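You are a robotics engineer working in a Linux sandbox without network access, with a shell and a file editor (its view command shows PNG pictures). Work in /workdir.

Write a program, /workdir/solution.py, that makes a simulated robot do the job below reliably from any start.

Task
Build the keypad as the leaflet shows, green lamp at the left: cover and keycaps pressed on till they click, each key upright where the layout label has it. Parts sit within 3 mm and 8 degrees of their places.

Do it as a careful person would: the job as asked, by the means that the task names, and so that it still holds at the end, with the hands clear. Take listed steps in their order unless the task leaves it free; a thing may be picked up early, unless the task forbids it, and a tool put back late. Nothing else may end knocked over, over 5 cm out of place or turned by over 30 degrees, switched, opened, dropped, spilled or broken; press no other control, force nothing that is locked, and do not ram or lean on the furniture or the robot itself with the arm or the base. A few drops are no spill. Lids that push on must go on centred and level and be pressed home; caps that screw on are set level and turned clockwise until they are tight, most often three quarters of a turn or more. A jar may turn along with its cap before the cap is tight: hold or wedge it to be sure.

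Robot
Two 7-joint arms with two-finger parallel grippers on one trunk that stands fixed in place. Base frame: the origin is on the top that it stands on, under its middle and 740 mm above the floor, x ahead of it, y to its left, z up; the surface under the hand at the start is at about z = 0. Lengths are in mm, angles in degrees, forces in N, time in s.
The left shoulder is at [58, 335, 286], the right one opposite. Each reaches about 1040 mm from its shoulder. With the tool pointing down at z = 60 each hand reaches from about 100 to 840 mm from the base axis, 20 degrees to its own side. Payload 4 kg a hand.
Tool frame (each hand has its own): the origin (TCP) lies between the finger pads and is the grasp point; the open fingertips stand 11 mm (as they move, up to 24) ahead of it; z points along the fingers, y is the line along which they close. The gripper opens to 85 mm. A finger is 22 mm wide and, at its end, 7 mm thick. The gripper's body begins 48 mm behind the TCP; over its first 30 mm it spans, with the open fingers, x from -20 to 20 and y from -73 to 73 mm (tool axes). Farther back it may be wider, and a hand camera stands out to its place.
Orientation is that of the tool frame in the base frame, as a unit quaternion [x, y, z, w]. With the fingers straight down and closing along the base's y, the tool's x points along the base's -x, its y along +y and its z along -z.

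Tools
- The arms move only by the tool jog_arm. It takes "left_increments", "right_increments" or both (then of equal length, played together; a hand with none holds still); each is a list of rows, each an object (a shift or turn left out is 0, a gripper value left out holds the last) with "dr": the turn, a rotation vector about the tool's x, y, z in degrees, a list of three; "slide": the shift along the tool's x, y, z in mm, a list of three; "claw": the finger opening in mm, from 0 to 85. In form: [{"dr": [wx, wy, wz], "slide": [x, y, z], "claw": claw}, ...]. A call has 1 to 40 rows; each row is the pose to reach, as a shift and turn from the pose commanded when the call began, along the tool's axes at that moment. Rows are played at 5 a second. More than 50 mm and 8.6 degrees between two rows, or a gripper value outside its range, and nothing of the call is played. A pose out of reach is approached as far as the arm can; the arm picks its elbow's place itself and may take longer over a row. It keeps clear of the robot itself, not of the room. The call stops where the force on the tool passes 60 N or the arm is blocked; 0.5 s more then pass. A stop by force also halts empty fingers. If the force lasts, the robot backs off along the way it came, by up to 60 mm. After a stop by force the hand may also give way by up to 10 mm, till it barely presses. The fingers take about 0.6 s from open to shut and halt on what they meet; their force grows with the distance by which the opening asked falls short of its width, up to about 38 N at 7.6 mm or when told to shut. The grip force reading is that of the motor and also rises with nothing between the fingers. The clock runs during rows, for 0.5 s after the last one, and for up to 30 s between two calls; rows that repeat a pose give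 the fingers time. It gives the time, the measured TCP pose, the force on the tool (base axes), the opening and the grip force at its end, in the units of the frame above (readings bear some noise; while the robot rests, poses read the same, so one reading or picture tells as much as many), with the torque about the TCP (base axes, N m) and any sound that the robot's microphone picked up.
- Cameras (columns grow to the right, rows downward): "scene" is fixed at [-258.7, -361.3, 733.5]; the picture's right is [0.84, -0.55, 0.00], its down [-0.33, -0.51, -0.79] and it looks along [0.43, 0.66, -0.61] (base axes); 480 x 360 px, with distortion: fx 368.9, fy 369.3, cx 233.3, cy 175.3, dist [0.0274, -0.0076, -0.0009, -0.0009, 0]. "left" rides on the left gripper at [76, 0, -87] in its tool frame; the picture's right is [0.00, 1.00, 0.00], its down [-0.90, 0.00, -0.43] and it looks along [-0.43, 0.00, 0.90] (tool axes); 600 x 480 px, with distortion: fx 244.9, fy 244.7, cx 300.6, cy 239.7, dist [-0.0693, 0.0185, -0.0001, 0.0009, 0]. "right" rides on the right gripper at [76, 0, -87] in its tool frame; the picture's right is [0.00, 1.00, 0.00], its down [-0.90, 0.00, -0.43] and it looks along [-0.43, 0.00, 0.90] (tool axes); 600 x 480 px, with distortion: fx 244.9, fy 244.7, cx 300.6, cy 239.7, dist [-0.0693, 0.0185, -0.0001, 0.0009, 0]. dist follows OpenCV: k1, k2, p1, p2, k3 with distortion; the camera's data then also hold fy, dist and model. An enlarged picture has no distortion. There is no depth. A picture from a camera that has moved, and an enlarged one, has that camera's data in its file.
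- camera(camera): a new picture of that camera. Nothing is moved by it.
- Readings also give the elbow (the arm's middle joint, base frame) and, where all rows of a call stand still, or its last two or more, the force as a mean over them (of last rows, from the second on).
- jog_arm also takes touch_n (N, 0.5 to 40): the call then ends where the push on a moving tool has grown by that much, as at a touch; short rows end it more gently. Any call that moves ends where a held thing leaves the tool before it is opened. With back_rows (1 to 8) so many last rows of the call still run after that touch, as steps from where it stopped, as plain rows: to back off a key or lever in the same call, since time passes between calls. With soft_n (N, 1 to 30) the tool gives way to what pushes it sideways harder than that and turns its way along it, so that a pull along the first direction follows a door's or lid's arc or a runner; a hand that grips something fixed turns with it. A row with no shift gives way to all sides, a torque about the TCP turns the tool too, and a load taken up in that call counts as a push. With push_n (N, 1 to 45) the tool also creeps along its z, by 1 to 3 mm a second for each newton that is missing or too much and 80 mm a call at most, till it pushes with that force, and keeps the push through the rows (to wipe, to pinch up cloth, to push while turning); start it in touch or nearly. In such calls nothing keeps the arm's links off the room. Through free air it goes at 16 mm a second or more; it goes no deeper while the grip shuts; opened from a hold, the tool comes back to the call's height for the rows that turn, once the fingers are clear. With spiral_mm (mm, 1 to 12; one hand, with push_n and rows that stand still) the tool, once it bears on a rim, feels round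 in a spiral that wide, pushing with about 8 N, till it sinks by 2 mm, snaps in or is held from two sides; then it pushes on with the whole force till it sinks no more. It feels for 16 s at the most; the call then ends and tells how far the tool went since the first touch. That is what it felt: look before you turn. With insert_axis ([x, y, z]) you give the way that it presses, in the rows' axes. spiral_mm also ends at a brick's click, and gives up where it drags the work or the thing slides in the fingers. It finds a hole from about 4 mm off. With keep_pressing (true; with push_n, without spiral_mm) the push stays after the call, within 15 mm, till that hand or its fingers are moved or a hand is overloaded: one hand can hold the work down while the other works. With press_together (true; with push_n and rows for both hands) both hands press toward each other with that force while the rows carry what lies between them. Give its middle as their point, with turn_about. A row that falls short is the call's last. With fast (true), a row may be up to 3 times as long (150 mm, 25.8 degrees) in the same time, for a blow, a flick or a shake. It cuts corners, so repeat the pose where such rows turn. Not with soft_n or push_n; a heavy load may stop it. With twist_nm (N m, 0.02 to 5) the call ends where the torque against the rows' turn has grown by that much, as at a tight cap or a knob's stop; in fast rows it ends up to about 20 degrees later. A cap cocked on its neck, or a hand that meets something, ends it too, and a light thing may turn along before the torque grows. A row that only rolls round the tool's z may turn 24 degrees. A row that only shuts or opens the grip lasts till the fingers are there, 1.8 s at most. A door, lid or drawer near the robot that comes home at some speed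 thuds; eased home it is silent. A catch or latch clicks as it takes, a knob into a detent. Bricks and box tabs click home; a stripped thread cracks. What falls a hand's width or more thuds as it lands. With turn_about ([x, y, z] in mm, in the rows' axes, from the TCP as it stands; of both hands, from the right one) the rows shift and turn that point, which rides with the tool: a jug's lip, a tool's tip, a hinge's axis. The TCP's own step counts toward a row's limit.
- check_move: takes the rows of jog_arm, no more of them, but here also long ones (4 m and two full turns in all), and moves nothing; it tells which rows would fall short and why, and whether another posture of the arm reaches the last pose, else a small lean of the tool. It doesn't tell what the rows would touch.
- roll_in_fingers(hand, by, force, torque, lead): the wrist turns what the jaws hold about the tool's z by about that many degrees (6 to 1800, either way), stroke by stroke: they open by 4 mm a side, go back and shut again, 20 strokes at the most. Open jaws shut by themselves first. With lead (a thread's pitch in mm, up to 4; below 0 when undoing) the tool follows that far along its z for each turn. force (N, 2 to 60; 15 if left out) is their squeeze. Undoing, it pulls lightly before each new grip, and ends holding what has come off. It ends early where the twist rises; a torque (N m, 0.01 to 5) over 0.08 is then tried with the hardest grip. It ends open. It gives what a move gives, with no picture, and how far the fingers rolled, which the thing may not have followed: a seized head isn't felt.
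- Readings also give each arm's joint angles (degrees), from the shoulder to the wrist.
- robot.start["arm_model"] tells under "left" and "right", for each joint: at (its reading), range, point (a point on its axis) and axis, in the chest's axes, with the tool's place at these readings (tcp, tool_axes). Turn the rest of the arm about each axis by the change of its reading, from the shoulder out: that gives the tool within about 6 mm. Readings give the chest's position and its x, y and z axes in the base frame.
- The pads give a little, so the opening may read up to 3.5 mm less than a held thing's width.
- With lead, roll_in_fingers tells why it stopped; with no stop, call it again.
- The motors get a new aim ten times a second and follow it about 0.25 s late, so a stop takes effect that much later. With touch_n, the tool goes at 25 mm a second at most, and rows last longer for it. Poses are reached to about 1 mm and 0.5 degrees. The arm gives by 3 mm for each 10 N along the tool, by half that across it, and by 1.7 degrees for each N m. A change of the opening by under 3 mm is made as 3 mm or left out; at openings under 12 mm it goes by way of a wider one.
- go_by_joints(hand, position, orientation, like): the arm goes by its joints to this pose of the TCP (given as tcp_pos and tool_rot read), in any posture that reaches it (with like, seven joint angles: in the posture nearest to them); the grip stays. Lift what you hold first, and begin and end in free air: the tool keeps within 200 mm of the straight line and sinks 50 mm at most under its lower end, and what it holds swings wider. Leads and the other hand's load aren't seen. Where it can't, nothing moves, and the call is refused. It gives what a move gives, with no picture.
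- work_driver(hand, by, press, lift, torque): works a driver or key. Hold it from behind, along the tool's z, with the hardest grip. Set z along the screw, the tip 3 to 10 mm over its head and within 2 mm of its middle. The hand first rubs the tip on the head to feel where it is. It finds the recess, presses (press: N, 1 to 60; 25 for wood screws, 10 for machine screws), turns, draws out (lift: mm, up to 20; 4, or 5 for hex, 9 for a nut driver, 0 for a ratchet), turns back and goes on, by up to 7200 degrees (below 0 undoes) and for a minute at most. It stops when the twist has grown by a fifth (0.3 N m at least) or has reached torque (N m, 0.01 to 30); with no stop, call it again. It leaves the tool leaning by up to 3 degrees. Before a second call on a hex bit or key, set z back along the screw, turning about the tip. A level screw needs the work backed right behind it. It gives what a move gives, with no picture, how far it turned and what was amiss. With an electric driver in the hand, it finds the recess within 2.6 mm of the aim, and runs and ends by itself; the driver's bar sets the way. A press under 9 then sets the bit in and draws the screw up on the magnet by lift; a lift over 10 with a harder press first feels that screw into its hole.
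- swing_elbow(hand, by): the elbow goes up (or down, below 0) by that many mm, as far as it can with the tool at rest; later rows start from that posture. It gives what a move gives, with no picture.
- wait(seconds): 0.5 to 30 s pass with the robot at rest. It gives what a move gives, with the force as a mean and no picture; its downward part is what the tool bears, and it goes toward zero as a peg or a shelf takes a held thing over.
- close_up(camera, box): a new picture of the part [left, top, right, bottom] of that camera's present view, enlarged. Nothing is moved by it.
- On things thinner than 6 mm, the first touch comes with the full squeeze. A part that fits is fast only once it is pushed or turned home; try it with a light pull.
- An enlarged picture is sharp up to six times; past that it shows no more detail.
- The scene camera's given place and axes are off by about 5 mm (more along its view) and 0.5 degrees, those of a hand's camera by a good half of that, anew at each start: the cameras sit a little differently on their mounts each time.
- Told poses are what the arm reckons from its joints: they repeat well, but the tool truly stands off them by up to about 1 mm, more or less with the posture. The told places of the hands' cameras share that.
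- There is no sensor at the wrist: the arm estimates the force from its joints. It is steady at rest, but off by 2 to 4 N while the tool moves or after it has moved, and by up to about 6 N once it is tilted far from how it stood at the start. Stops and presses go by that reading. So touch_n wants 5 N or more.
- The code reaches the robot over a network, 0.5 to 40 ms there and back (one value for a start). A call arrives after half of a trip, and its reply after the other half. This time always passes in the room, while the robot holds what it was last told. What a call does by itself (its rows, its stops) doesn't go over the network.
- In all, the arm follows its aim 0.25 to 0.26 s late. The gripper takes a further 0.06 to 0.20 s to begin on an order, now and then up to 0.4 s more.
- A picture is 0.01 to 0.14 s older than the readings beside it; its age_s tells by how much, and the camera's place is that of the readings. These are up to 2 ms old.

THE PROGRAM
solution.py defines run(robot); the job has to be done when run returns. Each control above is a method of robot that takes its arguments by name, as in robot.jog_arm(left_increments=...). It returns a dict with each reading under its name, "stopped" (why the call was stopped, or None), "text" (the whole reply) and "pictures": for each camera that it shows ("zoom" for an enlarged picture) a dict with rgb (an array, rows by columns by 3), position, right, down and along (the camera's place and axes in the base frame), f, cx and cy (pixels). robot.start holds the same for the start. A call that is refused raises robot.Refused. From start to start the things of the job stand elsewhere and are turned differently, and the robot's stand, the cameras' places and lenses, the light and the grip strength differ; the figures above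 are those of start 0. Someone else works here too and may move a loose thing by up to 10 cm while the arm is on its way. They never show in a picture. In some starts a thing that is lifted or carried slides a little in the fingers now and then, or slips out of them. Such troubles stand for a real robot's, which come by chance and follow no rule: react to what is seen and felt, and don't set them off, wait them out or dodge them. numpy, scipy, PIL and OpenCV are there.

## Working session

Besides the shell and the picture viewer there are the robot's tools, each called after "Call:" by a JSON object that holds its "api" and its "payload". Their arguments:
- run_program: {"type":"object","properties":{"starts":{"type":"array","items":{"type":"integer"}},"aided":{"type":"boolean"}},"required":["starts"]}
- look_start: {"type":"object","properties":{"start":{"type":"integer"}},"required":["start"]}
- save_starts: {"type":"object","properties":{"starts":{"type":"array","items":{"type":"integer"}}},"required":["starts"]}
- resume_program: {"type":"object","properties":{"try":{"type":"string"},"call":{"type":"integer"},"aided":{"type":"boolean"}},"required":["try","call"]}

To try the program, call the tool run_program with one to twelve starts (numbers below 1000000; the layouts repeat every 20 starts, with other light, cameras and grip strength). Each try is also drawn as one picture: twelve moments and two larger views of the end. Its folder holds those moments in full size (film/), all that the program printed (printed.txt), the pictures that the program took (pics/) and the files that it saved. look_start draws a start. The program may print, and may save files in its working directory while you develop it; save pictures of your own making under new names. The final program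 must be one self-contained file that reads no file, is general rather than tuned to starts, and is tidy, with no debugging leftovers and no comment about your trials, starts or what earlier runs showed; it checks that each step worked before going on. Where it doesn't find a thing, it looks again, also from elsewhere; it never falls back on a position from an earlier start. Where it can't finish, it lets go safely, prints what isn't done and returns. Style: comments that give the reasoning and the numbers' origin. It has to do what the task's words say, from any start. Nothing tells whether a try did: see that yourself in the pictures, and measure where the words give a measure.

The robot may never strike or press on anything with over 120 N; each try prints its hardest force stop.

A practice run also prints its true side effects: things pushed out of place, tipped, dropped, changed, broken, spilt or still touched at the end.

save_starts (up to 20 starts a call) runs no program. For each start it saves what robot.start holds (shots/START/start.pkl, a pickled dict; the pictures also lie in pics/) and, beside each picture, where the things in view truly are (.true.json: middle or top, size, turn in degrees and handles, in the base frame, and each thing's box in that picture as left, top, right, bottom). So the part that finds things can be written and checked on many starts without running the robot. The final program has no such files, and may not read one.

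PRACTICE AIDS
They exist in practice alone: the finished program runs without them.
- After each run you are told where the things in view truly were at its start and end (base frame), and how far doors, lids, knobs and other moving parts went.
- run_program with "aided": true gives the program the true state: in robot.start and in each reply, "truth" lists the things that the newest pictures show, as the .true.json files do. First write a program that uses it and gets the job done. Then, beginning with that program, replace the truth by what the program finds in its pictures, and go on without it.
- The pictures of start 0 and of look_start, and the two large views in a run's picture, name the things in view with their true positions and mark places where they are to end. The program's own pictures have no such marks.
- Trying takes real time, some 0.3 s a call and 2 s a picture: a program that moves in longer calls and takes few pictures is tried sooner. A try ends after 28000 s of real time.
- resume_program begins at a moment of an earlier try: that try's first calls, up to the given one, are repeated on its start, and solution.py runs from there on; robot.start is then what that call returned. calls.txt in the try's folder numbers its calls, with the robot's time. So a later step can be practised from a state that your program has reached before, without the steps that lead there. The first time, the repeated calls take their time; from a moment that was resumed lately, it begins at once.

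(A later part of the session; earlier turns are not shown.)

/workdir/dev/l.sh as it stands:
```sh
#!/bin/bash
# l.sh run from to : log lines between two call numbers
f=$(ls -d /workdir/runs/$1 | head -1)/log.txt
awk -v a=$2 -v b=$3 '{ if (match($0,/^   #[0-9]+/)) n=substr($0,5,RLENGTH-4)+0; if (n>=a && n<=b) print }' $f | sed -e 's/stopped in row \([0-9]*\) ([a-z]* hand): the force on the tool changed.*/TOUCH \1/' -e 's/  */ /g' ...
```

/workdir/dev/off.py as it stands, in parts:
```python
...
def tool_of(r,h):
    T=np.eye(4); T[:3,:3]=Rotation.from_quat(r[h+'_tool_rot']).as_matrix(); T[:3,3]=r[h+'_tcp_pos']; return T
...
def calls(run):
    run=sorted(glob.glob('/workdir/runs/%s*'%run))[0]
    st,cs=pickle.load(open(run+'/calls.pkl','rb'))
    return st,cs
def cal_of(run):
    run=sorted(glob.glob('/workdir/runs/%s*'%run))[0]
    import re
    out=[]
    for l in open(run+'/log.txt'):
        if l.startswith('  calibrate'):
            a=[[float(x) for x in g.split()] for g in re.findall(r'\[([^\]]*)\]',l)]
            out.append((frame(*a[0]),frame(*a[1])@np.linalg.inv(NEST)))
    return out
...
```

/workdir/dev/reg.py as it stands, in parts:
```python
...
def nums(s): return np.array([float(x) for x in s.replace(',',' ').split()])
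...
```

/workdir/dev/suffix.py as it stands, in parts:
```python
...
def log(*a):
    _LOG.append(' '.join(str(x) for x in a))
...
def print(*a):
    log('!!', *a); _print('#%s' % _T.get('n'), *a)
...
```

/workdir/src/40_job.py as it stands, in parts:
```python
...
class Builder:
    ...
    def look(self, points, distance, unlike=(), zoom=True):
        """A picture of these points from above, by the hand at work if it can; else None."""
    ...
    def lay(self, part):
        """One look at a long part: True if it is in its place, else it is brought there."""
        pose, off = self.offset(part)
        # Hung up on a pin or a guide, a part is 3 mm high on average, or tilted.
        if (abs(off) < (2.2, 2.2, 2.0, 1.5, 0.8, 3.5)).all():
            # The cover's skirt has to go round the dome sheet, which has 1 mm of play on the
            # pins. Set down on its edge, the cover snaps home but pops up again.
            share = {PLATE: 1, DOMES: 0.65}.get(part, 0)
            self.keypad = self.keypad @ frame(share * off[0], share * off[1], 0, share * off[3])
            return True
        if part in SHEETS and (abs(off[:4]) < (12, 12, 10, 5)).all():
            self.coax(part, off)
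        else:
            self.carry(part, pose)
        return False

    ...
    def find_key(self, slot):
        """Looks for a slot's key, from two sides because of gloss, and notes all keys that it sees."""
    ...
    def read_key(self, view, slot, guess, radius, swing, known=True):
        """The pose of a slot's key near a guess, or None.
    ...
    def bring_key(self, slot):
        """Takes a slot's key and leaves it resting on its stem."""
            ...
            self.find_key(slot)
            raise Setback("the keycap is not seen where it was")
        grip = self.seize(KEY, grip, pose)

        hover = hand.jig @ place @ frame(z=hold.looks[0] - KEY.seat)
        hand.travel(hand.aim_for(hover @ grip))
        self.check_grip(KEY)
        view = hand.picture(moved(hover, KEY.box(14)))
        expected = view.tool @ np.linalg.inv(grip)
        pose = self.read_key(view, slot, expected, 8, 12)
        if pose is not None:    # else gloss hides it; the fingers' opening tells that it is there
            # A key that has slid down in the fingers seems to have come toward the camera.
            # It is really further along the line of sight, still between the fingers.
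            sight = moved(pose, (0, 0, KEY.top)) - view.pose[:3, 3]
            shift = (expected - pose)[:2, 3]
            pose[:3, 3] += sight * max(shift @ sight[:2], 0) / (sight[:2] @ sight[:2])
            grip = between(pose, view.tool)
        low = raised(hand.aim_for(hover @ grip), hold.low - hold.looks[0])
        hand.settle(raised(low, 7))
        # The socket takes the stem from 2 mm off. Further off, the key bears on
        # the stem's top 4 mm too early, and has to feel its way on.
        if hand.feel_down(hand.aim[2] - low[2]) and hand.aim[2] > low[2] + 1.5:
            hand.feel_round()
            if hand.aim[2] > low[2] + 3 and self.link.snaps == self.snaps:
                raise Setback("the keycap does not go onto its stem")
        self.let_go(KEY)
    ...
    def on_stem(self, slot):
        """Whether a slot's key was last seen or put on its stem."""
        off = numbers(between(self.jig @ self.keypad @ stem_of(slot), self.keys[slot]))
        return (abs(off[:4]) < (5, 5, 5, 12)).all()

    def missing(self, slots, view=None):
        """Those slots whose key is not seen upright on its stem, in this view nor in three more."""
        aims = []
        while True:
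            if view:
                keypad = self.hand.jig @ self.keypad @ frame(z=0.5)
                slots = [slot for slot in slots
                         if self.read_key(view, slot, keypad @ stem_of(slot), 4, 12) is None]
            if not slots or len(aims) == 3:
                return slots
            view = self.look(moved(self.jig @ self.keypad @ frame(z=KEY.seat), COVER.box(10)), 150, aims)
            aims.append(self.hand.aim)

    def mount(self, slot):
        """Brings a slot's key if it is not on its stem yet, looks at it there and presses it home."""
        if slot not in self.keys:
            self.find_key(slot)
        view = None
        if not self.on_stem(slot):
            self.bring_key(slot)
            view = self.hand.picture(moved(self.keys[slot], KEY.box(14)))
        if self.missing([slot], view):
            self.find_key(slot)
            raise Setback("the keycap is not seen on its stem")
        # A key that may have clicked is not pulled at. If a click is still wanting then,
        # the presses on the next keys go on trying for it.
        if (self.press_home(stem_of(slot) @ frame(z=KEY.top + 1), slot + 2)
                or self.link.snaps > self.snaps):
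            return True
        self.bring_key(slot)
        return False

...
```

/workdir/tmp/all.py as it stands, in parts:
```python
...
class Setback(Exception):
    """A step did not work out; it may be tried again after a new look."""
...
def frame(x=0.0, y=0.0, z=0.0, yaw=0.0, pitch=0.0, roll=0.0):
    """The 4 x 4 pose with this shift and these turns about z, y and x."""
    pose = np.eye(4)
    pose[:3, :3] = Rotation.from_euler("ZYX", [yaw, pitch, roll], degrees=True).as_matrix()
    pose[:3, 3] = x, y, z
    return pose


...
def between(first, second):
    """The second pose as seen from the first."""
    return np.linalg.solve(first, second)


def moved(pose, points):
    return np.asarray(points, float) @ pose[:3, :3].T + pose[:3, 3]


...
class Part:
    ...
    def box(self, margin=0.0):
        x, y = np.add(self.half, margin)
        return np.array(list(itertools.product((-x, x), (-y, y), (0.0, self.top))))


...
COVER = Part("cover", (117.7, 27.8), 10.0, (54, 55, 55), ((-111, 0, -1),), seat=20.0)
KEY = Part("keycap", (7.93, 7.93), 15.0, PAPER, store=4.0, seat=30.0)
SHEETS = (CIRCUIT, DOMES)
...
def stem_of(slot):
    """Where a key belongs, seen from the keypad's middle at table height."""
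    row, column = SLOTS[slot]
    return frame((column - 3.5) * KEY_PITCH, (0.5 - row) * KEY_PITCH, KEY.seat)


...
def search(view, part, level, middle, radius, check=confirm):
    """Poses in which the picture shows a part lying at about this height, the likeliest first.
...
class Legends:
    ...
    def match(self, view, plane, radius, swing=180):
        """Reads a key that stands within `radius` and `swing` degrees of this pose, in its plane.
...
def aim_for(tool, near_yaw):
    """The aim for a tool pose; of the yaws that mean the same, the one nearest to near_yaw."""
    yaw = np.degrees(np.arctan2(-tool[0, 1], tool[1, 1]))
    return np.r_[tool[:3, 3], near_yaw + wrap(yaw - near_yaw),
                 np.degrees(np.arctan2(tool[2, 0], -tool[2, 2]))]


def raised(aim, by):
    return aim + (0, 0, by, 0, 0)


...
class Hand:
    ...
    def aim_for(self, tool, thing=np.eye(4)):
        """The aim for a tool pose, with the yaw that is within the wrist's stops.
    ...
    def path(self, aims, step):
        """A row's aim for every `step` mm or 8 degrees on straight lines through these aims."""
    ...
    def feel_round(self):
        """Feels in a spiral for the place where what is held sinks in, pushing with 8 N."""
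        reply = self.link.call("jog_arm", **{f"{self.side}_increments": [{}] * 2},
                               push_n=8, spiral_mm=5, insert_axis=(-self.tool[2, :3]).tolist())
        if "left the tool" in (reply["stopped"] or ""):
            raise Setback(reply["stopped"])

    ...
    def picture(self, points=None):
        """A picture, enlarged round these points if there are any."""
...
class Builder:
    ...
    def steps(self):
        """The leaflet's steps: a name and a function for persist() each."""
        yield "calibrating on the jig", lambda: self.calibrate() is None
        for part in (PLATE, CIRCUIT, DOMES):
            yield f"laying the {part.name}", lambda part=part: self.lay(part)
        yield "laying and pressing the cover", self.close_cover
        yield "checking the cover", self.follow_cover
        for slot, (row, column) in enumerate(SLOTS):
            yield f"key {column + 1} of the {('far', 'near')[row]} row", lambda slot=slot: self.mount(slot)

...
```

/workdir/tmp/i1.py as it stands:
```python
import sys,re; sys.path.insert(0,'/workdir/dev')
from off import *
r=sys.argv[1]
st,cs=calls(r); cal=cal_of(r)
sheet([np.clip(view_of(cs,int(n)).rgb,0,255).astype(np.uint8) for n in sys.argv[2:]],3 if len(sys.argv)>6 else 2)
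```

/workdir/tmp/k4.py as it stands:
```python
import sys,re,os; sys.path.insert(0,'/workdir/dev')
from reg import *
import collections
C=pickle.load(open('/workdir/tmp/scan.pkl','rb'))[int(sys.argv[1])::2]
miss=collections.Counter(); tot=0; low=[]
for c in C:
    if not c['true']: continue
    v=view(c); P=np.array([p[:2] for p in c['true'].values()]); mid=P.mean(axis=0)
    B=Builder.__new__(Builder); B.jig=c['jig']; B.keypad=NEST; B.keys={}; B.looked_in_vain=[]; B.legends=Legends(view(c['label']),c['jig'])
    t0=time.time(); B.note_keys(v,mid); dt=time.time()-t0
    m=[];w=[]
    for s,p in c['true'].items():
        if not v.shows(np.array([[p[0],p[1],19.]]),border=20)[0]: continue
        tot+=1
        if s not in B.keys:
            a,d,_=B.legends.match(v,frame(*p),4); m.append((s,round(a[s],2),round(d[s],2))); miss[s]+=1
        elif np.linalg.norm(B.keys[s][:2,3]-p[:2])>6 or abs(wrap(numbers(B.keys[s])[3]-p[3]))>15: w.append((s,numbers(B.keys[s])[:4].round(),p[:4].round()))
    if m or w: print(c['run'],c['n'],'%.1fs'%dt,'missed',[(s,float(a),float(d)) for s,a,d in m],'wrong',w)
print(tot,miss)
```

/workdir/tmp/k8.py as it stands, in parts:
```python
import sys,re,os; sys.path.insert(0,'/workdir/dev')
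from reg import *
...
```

```bash
cd /workdir; cat > tmp/k9.py <<'E'
import sys,re,os; sys.path.insert(0,'/workdir/dev')
from off import *
for d in sorted(glob.glob('/workdir/runs/053*')+glob.glob('/workdir/runs/068*')):
    r=os.path.basename(d); st,cs=calls(r)
    sp=[n for n,(a,kw,rep) in enumerate(cs,1) if 'spiral_mm' in kw]
    t=open(d+'/log.txt').read()
    steps=re.split(r'\n== ',t)
    info=[]
    for s in steps[1:]:
        name=s.split('\n')[0]
        if name.startswith(('laying','pressing')): info.append('%s:%d'%(name.split()[-1][:2] if 'sheet' not in name else name.split()[2][:2],len(re.findall(r'\n   #',s))))
    heard=' '.join(str(rep.get('heard') or '') for _,_,rep in cs)
    print(r,'spirals',sp,info,'snap',heard.count('snap'),'pop',heard.count('pop'),'other',set(heard.replace(',',' ').split())-{'snap','pop'})
E
python3 tmp/k9.py
```

```text
053_start20 spirals [171, 194, 233, 257, 280, 300, 317, 335, 356, 376, 393, 416, 438, 457, 479] ['pl:22', 'ci:45', 'do:19', 'co:22', 'on:10'] snap 19 pop 2 other set()
053_start21 spirals [181, 201, 224, 245, 267, 287, 328, 366] ['pl:25', 'ci:19', 'do:21', 'co:22', 'on:5'] snap 13 pop 0 other set()
053_start24 spirals [261, 300, 320, 383, 403, 421, 460] ['pl:22', 'ci:77', 'do:28', 'co:43', 'on:5'] snap 17 pop 0 other set()
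053_start26 spirals [298] ['pl:23', 'ci:30', 'do:21', 'co:121', 'on:5'] snap 17 pop 0 other set()
053_start30 spirals [169, 242, 263, 290, 383] ['pl:39', 'ci:32', 'do:19', 'co:22', 'on:5'] snap 17 pop 0 other set()
053_start32 spirals [185, 240, 260, 280, 375, 396, 436] ['pl:42', 'ci:22', 'do:21', 'co:22', 'on:5'] snap 17 pop 0 other set()
053_start33 spirals [463] ['pl:56', 'ci:19', 'do:23', 'co:26', 'on:77'] snap 24 pop 7 other set()
053_start35 spirals [257, 277, 317, 354, 374] ['pl:30', 'ci:26', 'do:21', 'co:23', 'on:9'] snap 18 pop 1 other set()
053_start37 spirals [] ['pl:22', 'ci:29', 'do:45', 'co:22', 'on:597'] snap 78 pop 78 other set()
053_start38 spirals [210, 234, 273, 290, 309, 345, 366, 387, 443, 462, 482, 500] ['pl:20', 'ci:30', 'do:21', 'co:82', 'on:5'] snap 17 pop 0 other set()
053_start39 spirals [365, 386, 423, 443, 482] ['pl:23', 'ci:22', 'do:21', 'co:22', 'on:17'] snap 17 pop 0 other set()
053_start43 spirals [163, 183, 204, 224, 246, 266, 286, 323, 345, 363, 383, 403, 424, 444, 465] ['pl:24', 'ci:32', 'do:27', 'co:23', 'on:5'] snap 17 pop 0 other set()
068_start40 spirals [169, 248, 318, 358, 419, 481] ['pl:26', 'ci:25', 'do:37', 'co:26'] snap 17 pop 0 other set()
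068_start41 spirals [161, 179, 333, 353, 373] ['pl:23', 'ci:21', 'do:20', 'co:27'] snap 17 pop 0 other set()
068_start42 spirals [] ['pl:27', 'ci:19', 'do:33', 'co:26'] snap 17 pop 0 other set()
068_start44 spirals [384, 404, 423] ['pl:23', 'ci:26', 'do:36', 'co:32'] snap 19 pop 2 other set()
068_start46 spirals [] ['pl:20', 'ci:28', 'do:21', 'co:23'] snap 15 pop 0 other set()
068_start48 spirals [248, 266, 305, 364, 403, 423, 442] ['pl:22', 'ci:28', 'do:23', 'co:29'] snap 17 pop 0 other set()
068_start54 spirals [170, 343] ['pl:24', 'ci:23', 'do:21', 'co:35'] snap 19 pop 2 other set()
068_start56 spirals [] ['pl:62', 'ci:22', 'do:19', 'co:207'] snap 0 pop 0 other set()
068_start57 spirals [354, 375, 415, 455] ['pl:22', 'ci:30', 'do:21', 'co:26'] snap 17 pop 0 other set()
068_start65 spirals [317] ['pl:24', 'ci:24', 'do:20', 'co:25'] snap 17 pop 0 other set()
068_start67 spirals [241, 266, 292, 313, 334, 373, 393, 452, 506, 527] ['pl:72', 'ci:48', 'do:19', 'co:28'] snap 17 pop 0 other set()
068_start69 spirals [416, 475] ['pl:34', 'ci:73', 'do:23', 'co:37'] snap 19 pop 2 other set()
```

```bash
cd /workdir; cat > tmp/k10.py <<'E'
import sys,re,os; sys.path.insert(0,'/workdir/dev')
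from off import *
for r in sys.argv[1:]:
    st,cs=calls(r)
    print(r)
    for n,(a,kw,rep) in enumerate(cs,1):
        if 'spiral_mm' in kw:
            h='left' if 'left_increments' in kw else 'right'
            a0,a1,a2=[aim_for(tool_of(cs[n-k][2],h),-180) for k in (3,2,1)]
            txt=[l for l in rep['text'].split('\n') if not l.startswith(('left_','right_','chest','time'))]
            print(' ',n,a0[3:].round(),'down',(a1-a0)[:3].round(1),'F',cs[n-2][2][h+'_force'],'spiral',(a2-a1)[:3].round(1),'t %.1f'%(rep['time']-cs[n-2][2]['time']),' '.join(txt)[:0])
    print(txt)
E
python3 tmp/k10.py 053_start43 068_start67 068_start48 053_start20; dev/l.sh 068_start48 240 252 200 | cut -c1-220
```

```text
053_start43
  163 [-181.  -12.] down [ 0.6  0.7 -5. ] F [-0.9, 1.0, 1.0] spiral [-1.4  0.6 -2.9] t 17.4 
  183 [-180.  -12.] down [-0.2  0.1 -5.1] F [-0.3, -0.1, 0.8] spiral [-0.4  2.  -2.1] t 7.2 
  204 [-179.  -12.] down [ 0.2  0.4 -4.4] F [-0.8, 1.1, 1.1] spiral [-0.7 -0.9 -3.4] t 9.7 
  224 [-180.  -12.] down [ 0.2  0.4 -5.2] F [-1.6, -0.7, 1.2] spiral [ 0.3  1.  -2.4] t 7.0 
  246 [-269.   10.] down [ 0.3  0.5 -4. ] F [-1.2, -1.0, -0.3] spiral [ 0.4  2.1 -3.1] t 7.3 
  266 [-270.   10.] down [ 0.2  0.3 -3.5] F [1.1, 1.4, 0.7] spiral [-1.   2.2 -3.6] t 8.1 
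  286 [-270.   10.] down [-0.1  0.6 -4.5] F [-0.6, 0.3, 1.8] spiral [-0.6  1.3 -2.9] t 7.5 
  323 [-268.   10.] down [ 0.1  0.7 -4.6] F [-1.3, 0.4, 1.2] spiral [-2.3  1.5 -3. ] t 6.9 
  345 [-180.  -12.] down [ 0.3  0.5 -4.3] F [-1.4, 0.6, 1.2] spiral [-0.4  1.1 -3.2] t 7.4 
  363 [-180.  -12.] down [-0.4  0.8 -5. ] F [-1.1, 1.1, 2.2] spiral [ 0.6 -0.4 -3.7] t 2.7 
  383 [-177.  -12.] down [ 0.1  0.4 -4.5] F [0.3, 0.8, 2.1] spiral [-1.4  2.  -2.5] t 7.5 
  403 [-178.  -12.] down [-0.1  0.5 -3.8] F [0.9, -0.1, 1.2] spiral [ 0.1  0.1 -3.7] t 9.4 
  424 [-179.  -12.] down [-0.1  0.3 -3.9] F [0.4, -0.6, 1.6] spiral [ 1.   2.1 -3.2] t 8.0 
  444 [-271.  -12.] down [ 0.3  0.3 -4.7] F [-1.8, -0.8, 1.1] spiral [ 1.  -0.7 -2.5] t 17.4 
  465 [-271.  -12.] down [ 0.8  0.  -4.4] F [-1.5, -0.5, 0.2] spiral [ 0.2  2.5 -2.6] t 6.9 
["left joints allow a turn about the tool's z of: [200.0, -310.0]", 'the left tool went since the first touch: [0.0, 2.2, -2.4]', 'stopped in row 2 (left hand): it sank and bears again, or is held from two sides; the commanded pose is now the measured one']
068_start67
  241 [-272.  -32.] down [-0.5  0.  -2.3] F [-0.1, -0.1, 1.2] spiral [ 2.3 -5.3 -5. ] t 12.0 
  266 [-181.  -12.] down [ 0.3 -0.1 -5.1] F [-0.7, 0.5, 1.7] spiral [ 0.8 -2.  -2.9] t 9.4 
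  292 [-179.  -32.] down [ 0.7 -0.3 -4.4] F [2.0, 0.0, 2.7] spiral [ 2.7 -1.3 -3.6] t 17.5 
  313 [-180.  -12.] down [-0.2 -0.2 -4.7] F [0.2, 1.4, 0.5] spiral [ 1.6 -1.7 -2.6] t 8.6 
  334 [-180.  -12.] down [ 0.2 -0.1 -5.5] F [1.3, 1.2, 0.8] spiral [ 2.1 -2.1 -3.1] t 17.2 
  373 [-180.  -32.] down [ 0.7  0.1 -4.2] F [0.9, 0.4, 1.3] spiral [ 3.  -1.7 -3.4] t 9.7 
  393 [-182.  -21.] down [ 0.6  0.1 -4.2] F [0.9, -0.5, 2.4] spiral [-0.3 -1.2 -3.1] t 17.2 
  452 [-179.  -32.] down [ 0.9  0.1 -5.3] F [1.0, 1.1, 1.7] spiral [ 1.9 -0.9 -3.1] t 7.5 
  506 [-180.  -12.] down [ 0.5  0.2 -5.1] F [0.2, 1.5, 1.8] spiral [ 1.4 -2.9 -2.4] t 17.1 
  527 [-180.  -12.] down [ 0.4  0.  -4.8] F [0.4, 0.6, 2.7] spiral [ 2.2 -1.5 -2.7] t 9.2 
["right joints allow a turn about the tool's z of: [230.0, -300.0]", 'the right tool went since the first touch: [1.9, -1.6, -2.7]', 'stopped in row 2 (right hand): it sank and bears again, or is held from two sides; the commanded pose is now the measured one']
068_start48
  248 [-85. -12.] down [-0.5  0.2 -6. ] F [-3.4, 1.0, 0.7] spiral [-0.1 -0.4 -3.5] t 2.2 
  266 [-180.  -12.] down [-0.1  0.  -4.9] F [-1.2, -0.6, 2.0] spiral [ 0.1 -1.6 -2.7] t 10.6 
  305 [-179.  -22.] down [ 0.  -0.5 -5.4] F [-0.5, -1.4, 1.0] spiral [ 0.6 -2.  -2.5] t 7.8 
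  364 [-181.  -12.] down [ 0.  -0.3 -5. ] F [-0.9, -1.0, -0.3] spiral [ 0.5 -1.3 -2.6] t 9.9 
  403 [-89. -12.] down [ 0.3  0.  -5.6] F [-2.0, -1.1, 0.9] spiral [-0.4 -2.8 -3. ] t 8.3 
  423 [-180.  -12.] down [-0.2 -0.2 -4.7] F [0.2, -1.2, 1.1] spiral [-0.3 -2.1 -3.2] t 9.5 
  442 [-89. -12.] down [ 0.1 -0.4 -5. ] F [-2.5, 0.1, 0.2] spiral [-2.3  1.1 -2.8] t 8.5 
["left joints allow a turn about the tool's z of: [320.0, -220.0]", 'the left tool went since the first touch: [-2.4, 1.1, -2.7]', 'stopped in row 2 (left hand): it sank and bears again, or is held from two sides; the commanded pose is now the measured one']
053_start20
  171 [-269.   10.] down [-0.1  0.  -3.5] F [-2.5, -4.1, 1.2] spiral [ 0.5 -1.4 -3.4] t 9.3 
  194 [-178.  -12.] down [ 0.2 -0.4 -5.2] F [-1.8, -3.4, 1.7] spiral [-0.3 -1.5 -2.9] t 8.8 
  233 [-180.  -12.] down [-0.1  0.2 -4.4] F [-2.0, -2.2, 3.2] spiral [-1.1 -1.  -3.3] t 9.3 
  257 [-88.  20.] down [-0.2 -0.3 -3.8] F [-2.2, -1.4, 1.2] spiral [-1.3 -1.7 -3.1] t 9.4 
  280 [-179.  -12.] down [-0.9  0.1 -5.6] F [-0.8, -2.7, 3.8] spiral [-0.1  1.5 -2.4] t 6.3 
  300 [-179.  -12.] down [-0.4  0.  -4.5] F [-0.6, -2.4, 1.5] spiral [-0.1 -1.7 -2.4] t 8.1 
  317 [-180.  -12.] down [-0.3  0.  -4. ] F [-3.1, -2.2, 3.6] spiral [-0.4  0.5 -3.9] t 7.9 
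  335 [-179.  -12.] down [ 0.   0.  -4.8] F [-0.4, -2.8, 2.5] spiral [-1.   1.1 -2.8] t 7.3 
  356 [-89. -12.] down [ 0.1  0.1 -3.3] F [-2.4, -3.1, 1.2] spiral [-3.3  0.9 -3.8] t 7.9 
  376 [-180.  -12.] down [-0.1 -0.3 -4.5] F [-3.3, -0.8, 1.1] spiral [ 0.4 -1.4 -2.8] t 7.0 
  393 [-177.  -12.] down [-0.2 -0.4 -4.8] F [-3.0, -2.8, 0.5] spiral [-0.9  1.1 -2.3] t 5.5 
  416 [-272.  -32.] down [-0.7 -0.5 -4.6] F [-1.3, -0.8, 0.6] spiral [-0.1 -2.4 -2.9] t 17.1 
  438 [-179.  -12.] down [-0.4  0.  -4.7] F [0.0, -3.8, 0.9] spiral [-2.1  1.1 -3.3] t 7.0 
  457 [-270.  -22.] down [-0.8 -0.1 -4.5] F [-2.4, -3.1, 0.5] spiral [-2.4 -1.6 -3.2] t 6.3 
  479 [-180.  -12.] down [-0.2  0.  -4.8] F [-0.7, -4.0, 1.0] spiral [ 0.5  1.4 -2.1] t 5.7 
["left joints allow a turn about the tool's z of: [290.0, -260.0]", 'the left tool went since the first touch: [0.2, 1.5, 0.3]', 'stopped in row 2 (left hand): it sank and bears again, or is held from two sides; the commanded pose is now the measured one']
 #240 t=374.9 l 12 [289.5 527.2 73.9 -90.12 -12.09] F [-3.2, -1.5, 0.4] w 16.8 31.5 j [-26, 31, 31, 124, -33, 44, -9] 
 #241 t=376.0 l swing_elbow [289.4 526.7 73.7 -90.03 -12.1 ] F [-3.2, -1.1, 0.2] w 16.8 32.0 j [-33, 30, 21, 124, -27, 41, -15] left hand out of reach, approached as far as the arm can: row 1
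 #242 close_up [234, 221, 365, 325]
 read 4 0.81 other 0.73 [289.04 524.02 41.31 -94.88 -0.12 -0.23] vs guess [ 0.1 -0.22 -4.86] [([289.0, 524.0, 49.0], -90.0, 0, [41.0, 56.0])]
 #243 t=377.2 l 2 [289.1 527.2 71.6 -85.05 -11.86] F [-2.6, 0.1, 0.4] w 16.8 31.7 j [-33, 30, 22, 125, -29, 40, -17] 
 #244 t=378.1 l 2 [289.6 528. 70.9 -85.01 -12.12] F [-2.0, 0.0, 1.0] w 16.8 32.3 j [-34, 30, 22, 125, -30, 40, -16] 
 #245 t=379.0 l 2 [289.7 528.1 70.9 -85.01 -12.12] F [-1.9, 0.0, 1.0] w 16.8 31.8 j [-34, 30, 22, 125, -30, 40, -16] 
 #246 t=379.9 l 2 [290.1 526.8 72.1 -85.14 -11.77] F [-2.9, -0.8, 0.1] w 16.8 32.0 j [-33, 30, 22, 125, -29, 40, -18] 
 #247 t=383.1 l 13 [289.6 527. 66.1 -85.06 -11.77] F [-3.4, 1.0, 0.7] w 16.8 32.1 j [-33, 30, 21, 125, -30, 39, -17] TOUCH 13
 #248 t=385.3 l 2 [289.5 526.6 62.6 -85.13 -11.85] F [-1.7, 0.5, 1.7] w 16.8 31.7 j [-34, 31, 21, 126, -30, 39, -16] the left tool went since the first touch: [-0.3, -0.7, -3.4] | heard: snap | stoppe
 #249 t=386.4 l 2 [289.7 526.9 62.6 -85.13 -11.85] F [-1.0, 1.5, 1.5] w 22.4 0.1 j [-34, 31, 21, 125, -30, 39, -16] 
 #250 t=387.9 l 5 [289.1 527.2 80.7 -85.13 -11.85] F [0.6, -1.5, 0.0] w 22.4 0.0 j [-32, 28, 23, 125, -28, 42, -18] 
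 #251 close_up [238, 201, 368, 304]
 read 4 0.88 other 0.79 [289.45 524.5 30.5 -83.67 0. 0. ] vs guess [ 0.25 -0.15 6.27] [([289.0, 524.0, 38.0], -85.0, 0, [30.0, 45.0])]
 #252 t=389.5 l 5 [290.4 524.5 82.7 -89.84 -0.16] F [-2.0, 0.8, 1.8] w 0.0 25.4 j [-20, 24, 26, 132, -22, 29, -26] 
```

```bash
cd /workdir; cat > tmp/k11.py <<'E'
import sys,re,os; sys.path.insert(0,'/workdir/dev')
from reg import *
Y=[]
for d in sorted(glob.glob('/workdir/runs/053*')+glob.glob('/workdir/runs/068*')):
    r=os.path.basename(d); L=open(d+'/log.txt').read().split('\n')
    on=[];hov=[];sp=[];seen=set()
    for l in L:
        m=re.match(r"  read (\d+) (\S+) other (\S+) \[([^\]]*)\] vs guess \[([^\]]*)\] \[\(\[([^\]]*)\], (\S+),",l)
        if m:
            p=nums(m.group(4)); g=nums(m.group(5)); c=nums(m.group(6)); ty=float(m.group(7)); s=int(m.group(1))
            if float(m.group(2))<.7: continue
            if abs(p[2]-30.5)<.01 and s not in seen: on.append(g); seen.add(s)
            elif 37<p[2]<45:
                hov.append(g)
                if np.linalg.norm(c[:2]-p[:2])<4: Y.append((p[3]-ty,p[3]-g[2]-ty))
        m=re.search(r'since the first touch: \[([^\]]*)\]',l)
        if m: sp.append(nums(m.group(1)))
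    if len(on)>3:
        sp=np.array(sp) if sp else np.zeros((1,3))
        print(r,'on stem',np.median(on,axis=0)[:2],'sd',np.std(on,axis=0)[:2],'hover',np.median(hov,axis=0)[:2],'spirals',len(sp),np.array([-sp[:,1].mean(),sp[:,0].mean()]))
Y=np.array(Y); print(len(Y),'yaw error read / expected',Y.std(axis=0),abs(Y).max(axis=0))
E
python3 tmp/k11.py
```

```text
053_start20 on stem [-0.28 -1.89] sd [0.7  0.66] hover [ 0.42 -0.05] spirals 15 [ 0.29 -0.65]
053_start21 on stem [-1.55  0.01] sd [0.64 0.84] hover [0.09 0.13] spirals 8 [-1.17 -0.07]
053_start24 on stem [-0.17 -0.67] sd [0.49 0.8 ] hover [0.18 0.02] spirals 7 [ 1.27 -0.13]
053_start26 on stem [ 0.33 -0.61] sd [0.38 0.42] hover [ 0.18 -0.1 ] spirals 1 [2.3 0.9]
053_start30 on stem [ 0.13 -0.62] sd [0.52 0.63] hover [ 0.13 -0.09] spirals 5 [1.56 1.08]
053_start32 on stem [-0.91 -0.45] sd [0.55 0.47] hover [ 0.18 -0.07] spirals 7 [0.23 0.09]
053_start33 on stem [ 0.55 -0.54] sd [0.51 0.63] hover [-0.57  0.38] spirals 1 [2.  1.5]
053_start35 on stem [-0.15 -0.28] sd [0.49 0.63] hover [-0.11 -0.15] spirals 5 [1.4 0.5]
053_start38 on stem [-2.04 -0.86] sd [0.7  0.64] hover [-0.05 -0.08] spirals 12 [-0.62 -0.41]
053_start39 on stem [-0.3   0.61] sd [0.21 0.52] hover [0.28 0.07] spirals 5 [1.   1.28]
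053_start43 on stem [-2.1  -0.56] sd [0.57 0.88] hover [ 0.32 -0.14] spirals 15 [-1.03 -0.42]
068_start40 on stem [ 0.3  -0.77] sd [0.76 0.61] hover [-0.13 -0.01] spirals 6 [1.55 0.08]
068_start41 on stem [-0.2  -0.39] sd [0.38 0.58] hover [0.15 0.09] spirals 5 [ 1.18 -0.1 ]
068_start42 on stem [-0.04 -0.29] sd [0.31 0.32] hover [-0.03 -0.07] spirals 1 [-0.  0.]
068_start44 on stem [0.23 0.3 ] sd [0.39 0.44] hover [ 0.39 -0.02] spirals 3 [1.4 0.4]
068_start46 on stem [-0.27 -0.64] sd [0.26 0.37] hover [0.   0.25] spirals 1 [-0.  0.]
068_start48 on stem [ 0.83 -0.94] sd [0.81 0.68] hover [ 0.05 -0.1 ] spirals 7 [ 1.21 -0.41]
068_start54 on stem [ 0.01 -0.48] sd [0.44 0.36] hover [-0.03  0.01] spirals 2 [2.2  0.55]
068_start57 on stem [-0.24  0.19] sd [0.45 1.  ] hover [0.2  0.27] spirals 4 [ 1.  -0.3]
068_start65 on stem [-0.07 -1.12] sd [0.79 0.43] hover [-0.39 -0.24] spirals 1 [1.8 0.7]
068_start67 on stem [0.58 0.07] sd [0.56 0.71] hover [0.   0.02] spirals 10 [2.11 1.45]
068_start69 on stem [-0.41  0.18] sd [0.45 0.49] hover [0.1  0.13] spirals 2 [1.5  1.25]
255 yaw error read / expected [0.96 0.65] [4.88 2.04]
```

```bash
cd /workdir; python3 - <<'E'
p='src/40_job.py'; s=open(p).read()
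old=s[s.index("        # Hung up on a pin or a guide, a part is 3 mm"):s.index("            # The cover's skirt has to go round")]
new='''        # Hung up on a pin or a guide, a part's middle is at least 3 mm too high. A thick part can
        # seem 2.4 mm high and 3.5 degrees tilted when a strip of its flank is taken for its top.
        if (abs(off) < (2.2, 2.2, 2.0 if part in SHEETS else 3.0, 1.5, 1.6, 5.0)).all():
'''
s=s.replace(old,new)
old=s[s.index("            # A key that has slid down in the fingers"):s.index("        low = raised(hand.aim_for(hover @ grip)")]
new='''            # The fingers keep it square, but it may slide. Having slid down, it seems to have
            # come toward the camera; it is really further along the line of sight.
            sight = moved(pose, (0, 0, KEY.top)) - view.pose[:3, 3]
            nearer = max((held - pose)[:2, 3] @ sight[:2], 0)
            held[:3, 3] = pose[:3, 3] + sight * nearer / (sight[:2] @ sight[:2])
            grip = between(held, view.tool)
'''
s=s.replace(old,new)
s=s.replace('''        expected = view.tool @ np.linalg.inv(grip)
        pose = self.read_key(view, slot, expected, 8, 12)
''','''        held = view.tool @ np.linalg.inv(grip)
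        pose = self.read_key(view, slot, held, 8, 12)
''')
old=s[s.index("    def missing(self, slots, view=None):"):s.index("        # A key that may have clicked is not pulled at.")]
new='''    def seen_on_stem(self, view, slot):
        """How far from its stem this view shows a slot's key upright, or None if it doesn't."""
        stem = self.hand.jig @ self.keypad @ stem_of(slot) @ frame(z=0.5)
        pose = self.read_key(view, slot, stem, 4, 12)
        return None if pose is None else between(stem, pose)[:2, 3]

    def missing(self, slots):
        """Those slots whose key is not seen on its stem from any of three sides."""
        aims = []
        while slots and len(aims) < 3:
            view = self.look(moved(self.jig @ self.keypad @ frame(z=KEY.seat), COVER.box(10)), 150, aims)
            aims.append(self.hand.aim)
            slots = [slot for slot in slots if not view or self.seen_on_stem(view, slot) is None]
        return slots

    def mount(self, slot):
        """Brings a slot's key if it is not on its stem yet, looks at it there and presses it home."""
        if slot not in self.keys:
            self.find_key(slot)
        off = None
        if not self.on_stem(slot):
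            self.bring_key(slot)
            off = self.seen_on_stem(self.hand.picture(moved(self.keys[slot], KEY.box(14))), slot)
        if off is not None:
            # Each key shows where the stems really are, to 0.5 mm; the next ones profit by it.
            self.keypad = self.keypad @ frame(*0.4 * off)
        elif self.missing([slot]):
            self.find_key(slot)
            raise Setback("the keycap is not seen on its stem")
'''
s=s.replace(old,new)
open(p,'w').write(s)
E
grep -n "missing(" src/40_job.py; (OMP_NUM_THREADS=1 OPENBLAS_NUM_THREADS=1 python3 tmp/k4.py 0 > tmp/k4a.txt 2>&1 & OMP_NUM_THREADS=1 OPENBLAS_NUM_THREADS=1 python3 tmp/k4.py 1 > tmp/k4b.txt 2>&1; wait); cat tmp/k4a.txt tmp/k4b.txt | sed 's/\([0-9]\.[0-9][0-9]\)[0-9]*/\1/g' | cut -c1-330 | grep -v 'missed \[\]'
```

```text
567:    def missing(self, slots):
587:        elif self.missing([slot]):
610:        wrong = [slot + 1 for slot in self.missing(range(len(SLOTS)))]
045_start49 304 9.4s missed [(6, 0.68, 0.34), (7, 0.74, 0.03), (10, 0.87, 0.33), (15, 0.62, 0.11)] wrong [(8, array([252., 230.,   4., -97.]), array([255., 332.,   4., -87.]))]
068_start67 208 8.0s missed [(3, 0.87, 0.31), (6, 0.77, 0.30), (15, 0.72, 0.36)] wrong []
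068_start67 279 11.1s missed [(15, 0.75, 0.05)] wrong []
438 Counter({15: 3, 6: 2, 7: 1, 10: 1, 3: 1})
038_start25 132 8.0s missed [(3, 0.88, 0.28)] wrong []
038_start31 186 7.1s missed [(3, 0.91, 0.31)] wrong []
046_start47 221 9.3s missed [(6, 0.79, 0.31), (15, 0.62, 0.34)] wrong []
053_start30 279 7.7s missed [(10, 0.87, 0.28), (11, 0.88, 0.28)] wrong []
068_start67 276 7.2s missed [(3, 0.82, 0.31), (7, 0.68, 0.03)] wrong []
461 Counter({3: 3, 6: 1, 15: 1, 10: 1, 11: 1, 7: 1})
```

```bash
cd /workdir; for r in 068_start67 068_start69 068_start44 068_start40; do echo $r; awk '/== laying the circuit/,/== laying and pressing/' runs/$r/log.txt | grep -B3 -A1 '^!!' | cut -c1-215; done
```

```text
068_start67
   #115 t=189.0 r 2 [ 382.4   186.8    47.8  -271.23  -11.77] F [1.2, 1.5, 0.2] w 49.3 18.8 j [64, 50, 17, 82, -30, 42, -124] 
   #116 t=190.5 r 5 [ 381.4   187.     59.2  -271.23  -11.77] F [1.5, 0.9, -2.1] w 49.3 20.7 j [64, 49, 18, 82, -29, 44, -125] 
   #117 t=191.8 r 10 [ 345.1    84.4    90.5  -270.66  -12.18] F [1.8, -0.7, -1.4] w 45.7 0.0 j [61, 36, 14, 104, -29, 35, -117] stopped in row 4 (right hand): the held thing left the tool; the commanded pose is now
!! laying the circuit sheet: stopped in row 4 (right hand): the held thing left the tool; the commanded pose is now the measured one; trying again
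   #118 t=193.0 r 2 [ 345.1    84.8    90.7  -270.66  -12.18] F [1.4, -0.1, -1.5] w 58.3 0.0 j [61, 36, 14, 104, -29, 35, -117] 
--
   #127 t=206.9 r 10 [ 374.6   175.1    47.1  -272.19   -4.21] F [1.7, 0.8, 3.7] w 64.4 0.1 j [61, 51, 8, 77, -11, 49, -141] 
   #128 t=208.2 r 2 [ 375.7   176.     50.2  -272.19   -4.3 ] F [2.7, 1.2, 6.5] w 46.8 1.7 j [61, 51, 8, 77, -11, 49, -141] 
   #129 t=209.8 r 5 [ 374.1   175.2    58.3  -272.19   -4.21] F [1.8, 0.9, -0.8] w 46.4 0.1 j [61, 50, 8, 77, -11, 50, -142] 
!! laying the circuit sheet: the circuit sheet is not in the fingers; trying again
   #130 t=210.9 r 2 [ 374.    175.2    58.2  -272.19   -4.21] F [1.7, 0.9, -0.8] w 58.3 0.1 j [61, 50, 8, 77, -11, 50, -142] 
068_start69
   #87 t=146.3 l 2 [378.7  878.9   46.3  -90.25  -4.3 ] F [2.1, 0.4, 1.5] w 48.9 16.8 j [-56, 62, 12, 53, -13, 70, -23] 
   #88 t=147.8 l 5 [378.9  878.9   58.3  -90.25  -4.3 ] F [0.1, 0.7, 0.1] w 48.9 17.1 j [-56, 61, 12, 53, -13, 71, -23] 
   #89 t=149.2 l 11 [335.5  749.8   90.5  -90.08  -4.13] F [1.4, -0.1, 1.2] w 46.1 0.1 j [-51, 42, 12, 88, -12, 54, -22] stopped in row 5 (left hand): the held thing left the tool; the commanded pose is now the meas
!! laying the circuit sheet: stopped in row 5 (left hand): the held thing left the tool; the commanded pose is now the measured one; trying again
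   #90 t=150.3 l 2 [335.4  749.6   90.6  -90.08  -4.3 ] F [1.3, 0.7, 1.4] w 58.0 0.1 j [-51, 42, 12, 88, -12, 55, -22] 
--
   #104 t=170.2 l 10 [357.8  817.    50.3  -86.4  -19.88] F [1.9, -1.4, 4.5] w 64.0 0.8 j [-60, 63, 11, 52, -19, 84, -22] 
   #105 t=171.3 l 2 [356.5  819.    52.3  -86.35 -20.05] F [-0.9, -1.0, 8.2] w 47.2 2.3 j [-60, 63, 11, 52, -19, 84, -22] 
   #106 t=172.8 l 5 [357.   817.    60.3  -86.38 -20.2 ] F [2.0, -2.0, 0.8] w 46.3 0.0 j [-60, 63, 11, 52, -19, 85, -22] 
!! laying the circuit sheet: the circuit sheet is not in the fingers; trying again
   #107 t=173.9 l 2 [356.9  817.    60.2  -86.38 -20.2 ] F [2.0, -1.8, 0.8] w 58.4 0.0 j [-60, 63, 11, 52, -19, 85, -22] 
--
   #115 t=187.1 l 11 [358.8  814.    49.6  -87.06 -11.94] F [0.4, 0.3, 8.7] w 64.4 0.3 j [-56, 57, 12, 64, -17, 70, -22] 
   #116 t=188.9 l 2 [358.7  816.1   52.3  -86.85 -11.63] F [1.2, -2.7, 9.3] w 43.5 5.1 j [-56, 57, 12, 64, -18, 70, -21] 
   #117 t=190.0 l 5 [358.6  814.5   57.3  -86.88 -12.27] F [0.8, -0.6, 1.6] w 46.3 0.1 j [-56, 57, 12, 64, -17, 72, -22] stopped in row 4 (left hand): the held thing left the tool; the commanded pose is now the meas
!! laying the circuit sheet: stopped in row 4 (left hand): the held thing left the tool; the commanded pose is now the measured one; trying again
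   #118 t=191.1 l 2 [358.5  814.5   57.3  -86.89 -12.34] F [0.9, -0.6, 1.3] w 58.4 0.0 j [-56, 57, 12, 64, -17, 72, -22] 
068_start44
   #91 t=139.1 l 10 [ 351.5   536.8    49.   -268.87  -20.28] F [0.1, 0.6, 0.6] w 64.0 0.1 j [-2, 33, 22, 133, 38, 11, 72] 
   #92 t=141.1 l 2 [ 351.6   537.2    49.6  -268.87  -20.28] F [-0.8, 0.4, -0.1] w 29.5 0.1 j [-2, 33, 22, 133, 38, 12, 72] 
   #93 t=141.8 l 5 [ 351.4   536.7    54.   -268.87  -20.28] F [-0.4, 2.1, -2.0] w 24.8 8.4 j [-3, 32, 22, 132, 38, 13, 72] stopped in row 2 (left hand): the held thing left the tool; the commanded pose is now the m
!! laying the dome sheet: stopped in row 2 (left hand): the held thing left the tool; the commanded pose is now the measured one; trying again
   #94 t=142.7 l 4 [ 352.    537.     81.5  -268.95  -19.95] F [-0.5, 1.5, 1.2] w 23.5 0.1 j [-7, 27, 16, 131, 36, 20, 76] stopped in row 3 (left hand): the held thing left the tool; the commanded pose is now the me
068_start40
   #90 t=146.0 l 5 [298.6  681.3   61.3  -88.53 -20.19] F [0.3, -1.3, -0.3] w 25.5 5.7 j [-56, 46, 12, 92, -19, 63, -14] 
   #91 t=148.6 l 10 [274.   386.3   63.2  -89.95 -20.19] F [-1.2, 1.0, -1.4] w 25.5 5.7 j [-37, 28, 0, 139, -33, 31, -22] 
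   #92 close_up [80, 17, 541, 386]
!! laying the dome sheet: the dome sheet is not seen in the fingers; trying again
   #93 t=151.1 l 10 [299.3  681.6   61.3  -88.54 -20.87] F [-1.2, 0.1, -0.3] w 25.5 5.6 j [-56, 46, 11, 91, -19, 64, -15] 
```

```bash
cd /workdir; dev/l.sh 068_start69 90 132 250 | grep -v 'swing_el\|sight_jig' | sed "s/('vs guess[^)]*))//; s/ j \[[^]]*\]//" | cut -c1-190; python3 tmp/i1.py 068_start69 $(grep -o '#[0-9]* close_up' runs/068_start69/log.txt | tr -dc '0-9\n' | awk '$1>90 && $1<128' | head -6 | tr '\n' ' ')
```

```text
 #90 t=150.3 l 2 [335.4 749.6 90.6 -90.08 -4.3 ] F [1.3, 0.7, 1.4] w 58.0 0.1 
 #91 t=151.2 l 2 [335.4 749.6 91.3 -90.08 -4.3 ] F [1.7, 1.3, 1.3] w 58.0 0.0 
 #92 t=153.3 l 8 [ 326.9 792.9 96.2 -135.07 3.07] F [0.6, -0.1, 0.4] w 84.8 0.2 
 #93 t=155.5 l 8 [ 317.8 836.8 99.7 -179.79 10.1 ] F [0.6, 0.0, -1.1] w 84.8 0.0 
 #95 close_up [70, 0, 528, 366]
 measure circuit sheet 8 [360.03 770.67 29.11 93.39 -0.1 0.34]  [([359.0, 770.0, 28.0], -87.0, 0, [28.0, 29.0])]
 measure circuit sheet 8 [360.03 770.66 29.11 93.39 -0.12 0.35]  [([359.0, 770.0, 28.0], -87.0, 0, [28.0, 29.0])]
 #96 t=159.1 l 8 [ 315.4 835.6 300.9 -180.22 10.21] F [0.1, -1.3, 0.4] w 84.8 0.0 
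 #97 camera 
 measure circuit sheet 8 [360.06 770.19 31.18 93.32 -0.66 0.31]  [([359.0, 770.0, 28.0], -87.0, 0, [28.0, 29.0])]
 measure circuit sheet 8 [360.09 769.97 31.96 93.31 -1.26 0.2 ]  [([359.0, 770.0, 28.0], -87.0, 0, [28.0, 29.0])]
 #98 t=161.8 l 8 [ 297.7 769.3 104. -179.78 9.76] F [0.4, -0.1, 1.3] w 84.8 0.0 
 #99 close_up [64, 0, 521, 365]
 measure circuit sheet 8 [359.91 770.55 28.85 93.41 -0.22 -0.03]  [([359.0, 770.0, 28.0], -87.0, 0, [28.0, 29.0])]
 measure circuit sheet 8 [359.9 770.71 28.84 93.41 -0.11 -0.02]  [([359.0, 770.0, 28.0], -87.0, 0, [28.0, 29.0])]
 #100 t=164.3 l 9 [ 329.6 794.6 96. -129.75 -6.16] F [0.8, 1.2, 1.2] w 64.0 0.0 
 #101 t=166.4 l 8 [357. 816.5 72.6 -86.71 -19.96] F [1.8, -0.3, 1.1] w 64.0 0.1 
 #103 close_up [100, 46, 497, 363]
 measure circuit sheet 5 [359.64 771.43 28.56 -86.57 -0.26 0.05]  [([359.0, 770.0, 28.0], -87.0, 0, [28.0, 29.0])]
 #104 t=170.2 l 10 [357.8 817. 50.3 -86.4 -19.88] F [1.9, -1.4, 4.5] w 64.0 0.8 
 #105 t=171.3 l 2 [356.5 819. 52.3 -86.35 -20.05] F [-0.9, -1.0, 8.2] w 47.2 2.3 
 #106 t=172.8 l 5 [357. 817. 60.3 -86.38 -20.2 ] F [2.0, -2.0, 0.8] w 46.3 0.0 
!! laying the circuit sheet: the circuit sheet is not in the fingers; trying again
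 #107 t=173.9 l 2 [356.9 817. 60.2 -86.38 -20.2 ] F [2.0, -1.8, 0.8] w 58.4 0.0 
 #108 t=175.1 l 3 [356.9 817.6 90. -86.38 -20.2 ] F [0.9, -1.4, 0.9] w 58.4 0.1 
 #109 t=177.8 l 9 [ 325.5 792.3 96.1 -136.78 -3.96] F [0.3, -0.1, -0.4] w 85.3 0.0 
 #110 t=179.9 l 8 [ 298.2 770.4 99.7 -179.88 9.76] F [0.4, 0.5, 1.5] w 85.3 0.0 
 #111 close_up [67, 0, 527, 368]
 measure circuit sheet 8 [361.54 768.83 28.69 -87.21 0.06 -0.06]  [([361.0, 769.0, 28.0], -87.0, 0, [28.0, 29.0])]
 measure circuit sheet 8 [361.54 768.82 28.69 -87.21 0.07 -0.06]  [([361.0, 769.0, 28.0], -87.0, 0, [28.0, 29.0])]
 #112 t=182.2 l 8 [ 329.1 791.1 94.7 -133.48 -1.01] F [0.8, -1.2, 1.1] w 64.4 0.0 
 #113 t=184.3 l 8 [360. 813.4 72.5 -87.57 -11.93] F [1.3, 1.0, 1.2] w 64.4 0.0 
 #114 close_up [90, 58, 503, 388]
 measure circuit sheet 5 [361.42 769.56 28.6 -87.2 -0.25 0.08]  [([361.0, 769.0, 28.0], -87.0, 0, [28.0, 29.0])]
 #115 t=187.1 l 11 [358.8 814. 49.6 -87.06 -11.94] F [0.4, 0.3, 8.7] w 64.4 0.3 
 #116 t=188.9 l 2 [358.7 816.1 52.3 -86.85 -11.63] F [1.2, -2.7, 9.3] w 43.5 5.1 
 #117 t=190.0 l 5 [358.6 814.5 57.3 -86.88 -12.27] F [0.8, -0.6, 1.6] w 46.3 0.1 stopped in row 4 (left hand): the held thing left the tool; the commanded pose is now the measured one
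!! laying the circuit sheet: stopped in row 4 (left hand): the held thing left the tool; the commanded pose is now the measured one; trying again
 #118 t=191.1 l 2 [358.5 814.5 57.3 -86.89 -12.34] F [0.9, -0.6, 1.3] w 58.4 0.0 
 #119 t=192.4 l 4 [357.9 814.6 90.3 -86.87 -12.19] F [2.1, -1.6, 0.5] w 58.4 0.0 
 #120 t=194.6 l 8 [ 329.1 791.6 94.8 -133.33 -1.43] F [-1.1, -0.1, 0.5] w 85.3 0.0 
 #121 t=196.7 l 8 [ 299.8 769.2 100.3 -180.08 9.98] F [-0.5, -1.6, 1.6] w 85.3 0.1 
 #122 close_up [71, 0, 528, 365]
 measure circuit sheet 8 [362.49 767.06 28.84 -87.66 0.05 -0.15]  [([362.0, 767.0, 28.0], -88.0, 0, [28.0, 29.0])]
 measure circuit sheet 8 [362.49 767.05 28.84 -87.66 0.06 -0.15]  [([362.0, 767.0, 28.0], -88.0, 0, [28.0, 29.0])]
 #123 t=199.1 l 9 [ 333.1 792.1 94.5 -130.35 -6.2 ] F [-2.3, -1.3, 1.8] w 64.4 0.1 
 #124 t=201.2 l 8 [360.2 813.1 72.2 -87.6 -19.71] F [0.2, -1.8, 1.0] w 64.4 0.1 
 #125 close_up [102, 48, 498, 365]
 measure circuit sheet 5 [362.43 767.86 28.39 -87.63 -0.24 -0.01]  [([362.0, 767.0, 28.0], -88.0, 0, [28.0, 29.0])]
 #126 t=203.8 l 10 [360.8 813.4 50.3 -87.56 -20.12] F [1.6, -1.7, 3.8] w 64.4 0.4 
 #127 t=205.3 l 2 [360.4 814.7 51. -87.71 -20.04] F [1.3, 0.0, 5.5] w 48.9 17.3 
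 #128 t=206.9 l 5 [360.2 813.5 60.7 -87.63 -20.38] F [1.6, -0.9, -0.9] w 48.9 16.9 
 #129 t=209.2 l 9 [275.7 583.8 62.7 -90. -19.88] F [1.4, 0.1, 2.3] w 48.9 17.5 
 #130 close_up [43, 0, 553, 408]
 measure circuit sheet 8 [276.79 536.2 39.8 -89.29 0.12 0.39]  [([276.0, 535.0, 40.0], -90.0, 0, [39.0, 41.0])]
 #131 t=210.2 l 2 [275.4 586.4 52.2 -90.49 -19.96] F [0.6, 0.0, 1.9] w 48.9 17.1 
 #132 close_up [49, 0, 547, 398]
 measure circuit sheet 8 [275.99 538.81 29.02 -89.75 0.21 0.46]  [([275.0, 538.0, 29.0], -90.0, 1, [28.0, 31.0])]
```

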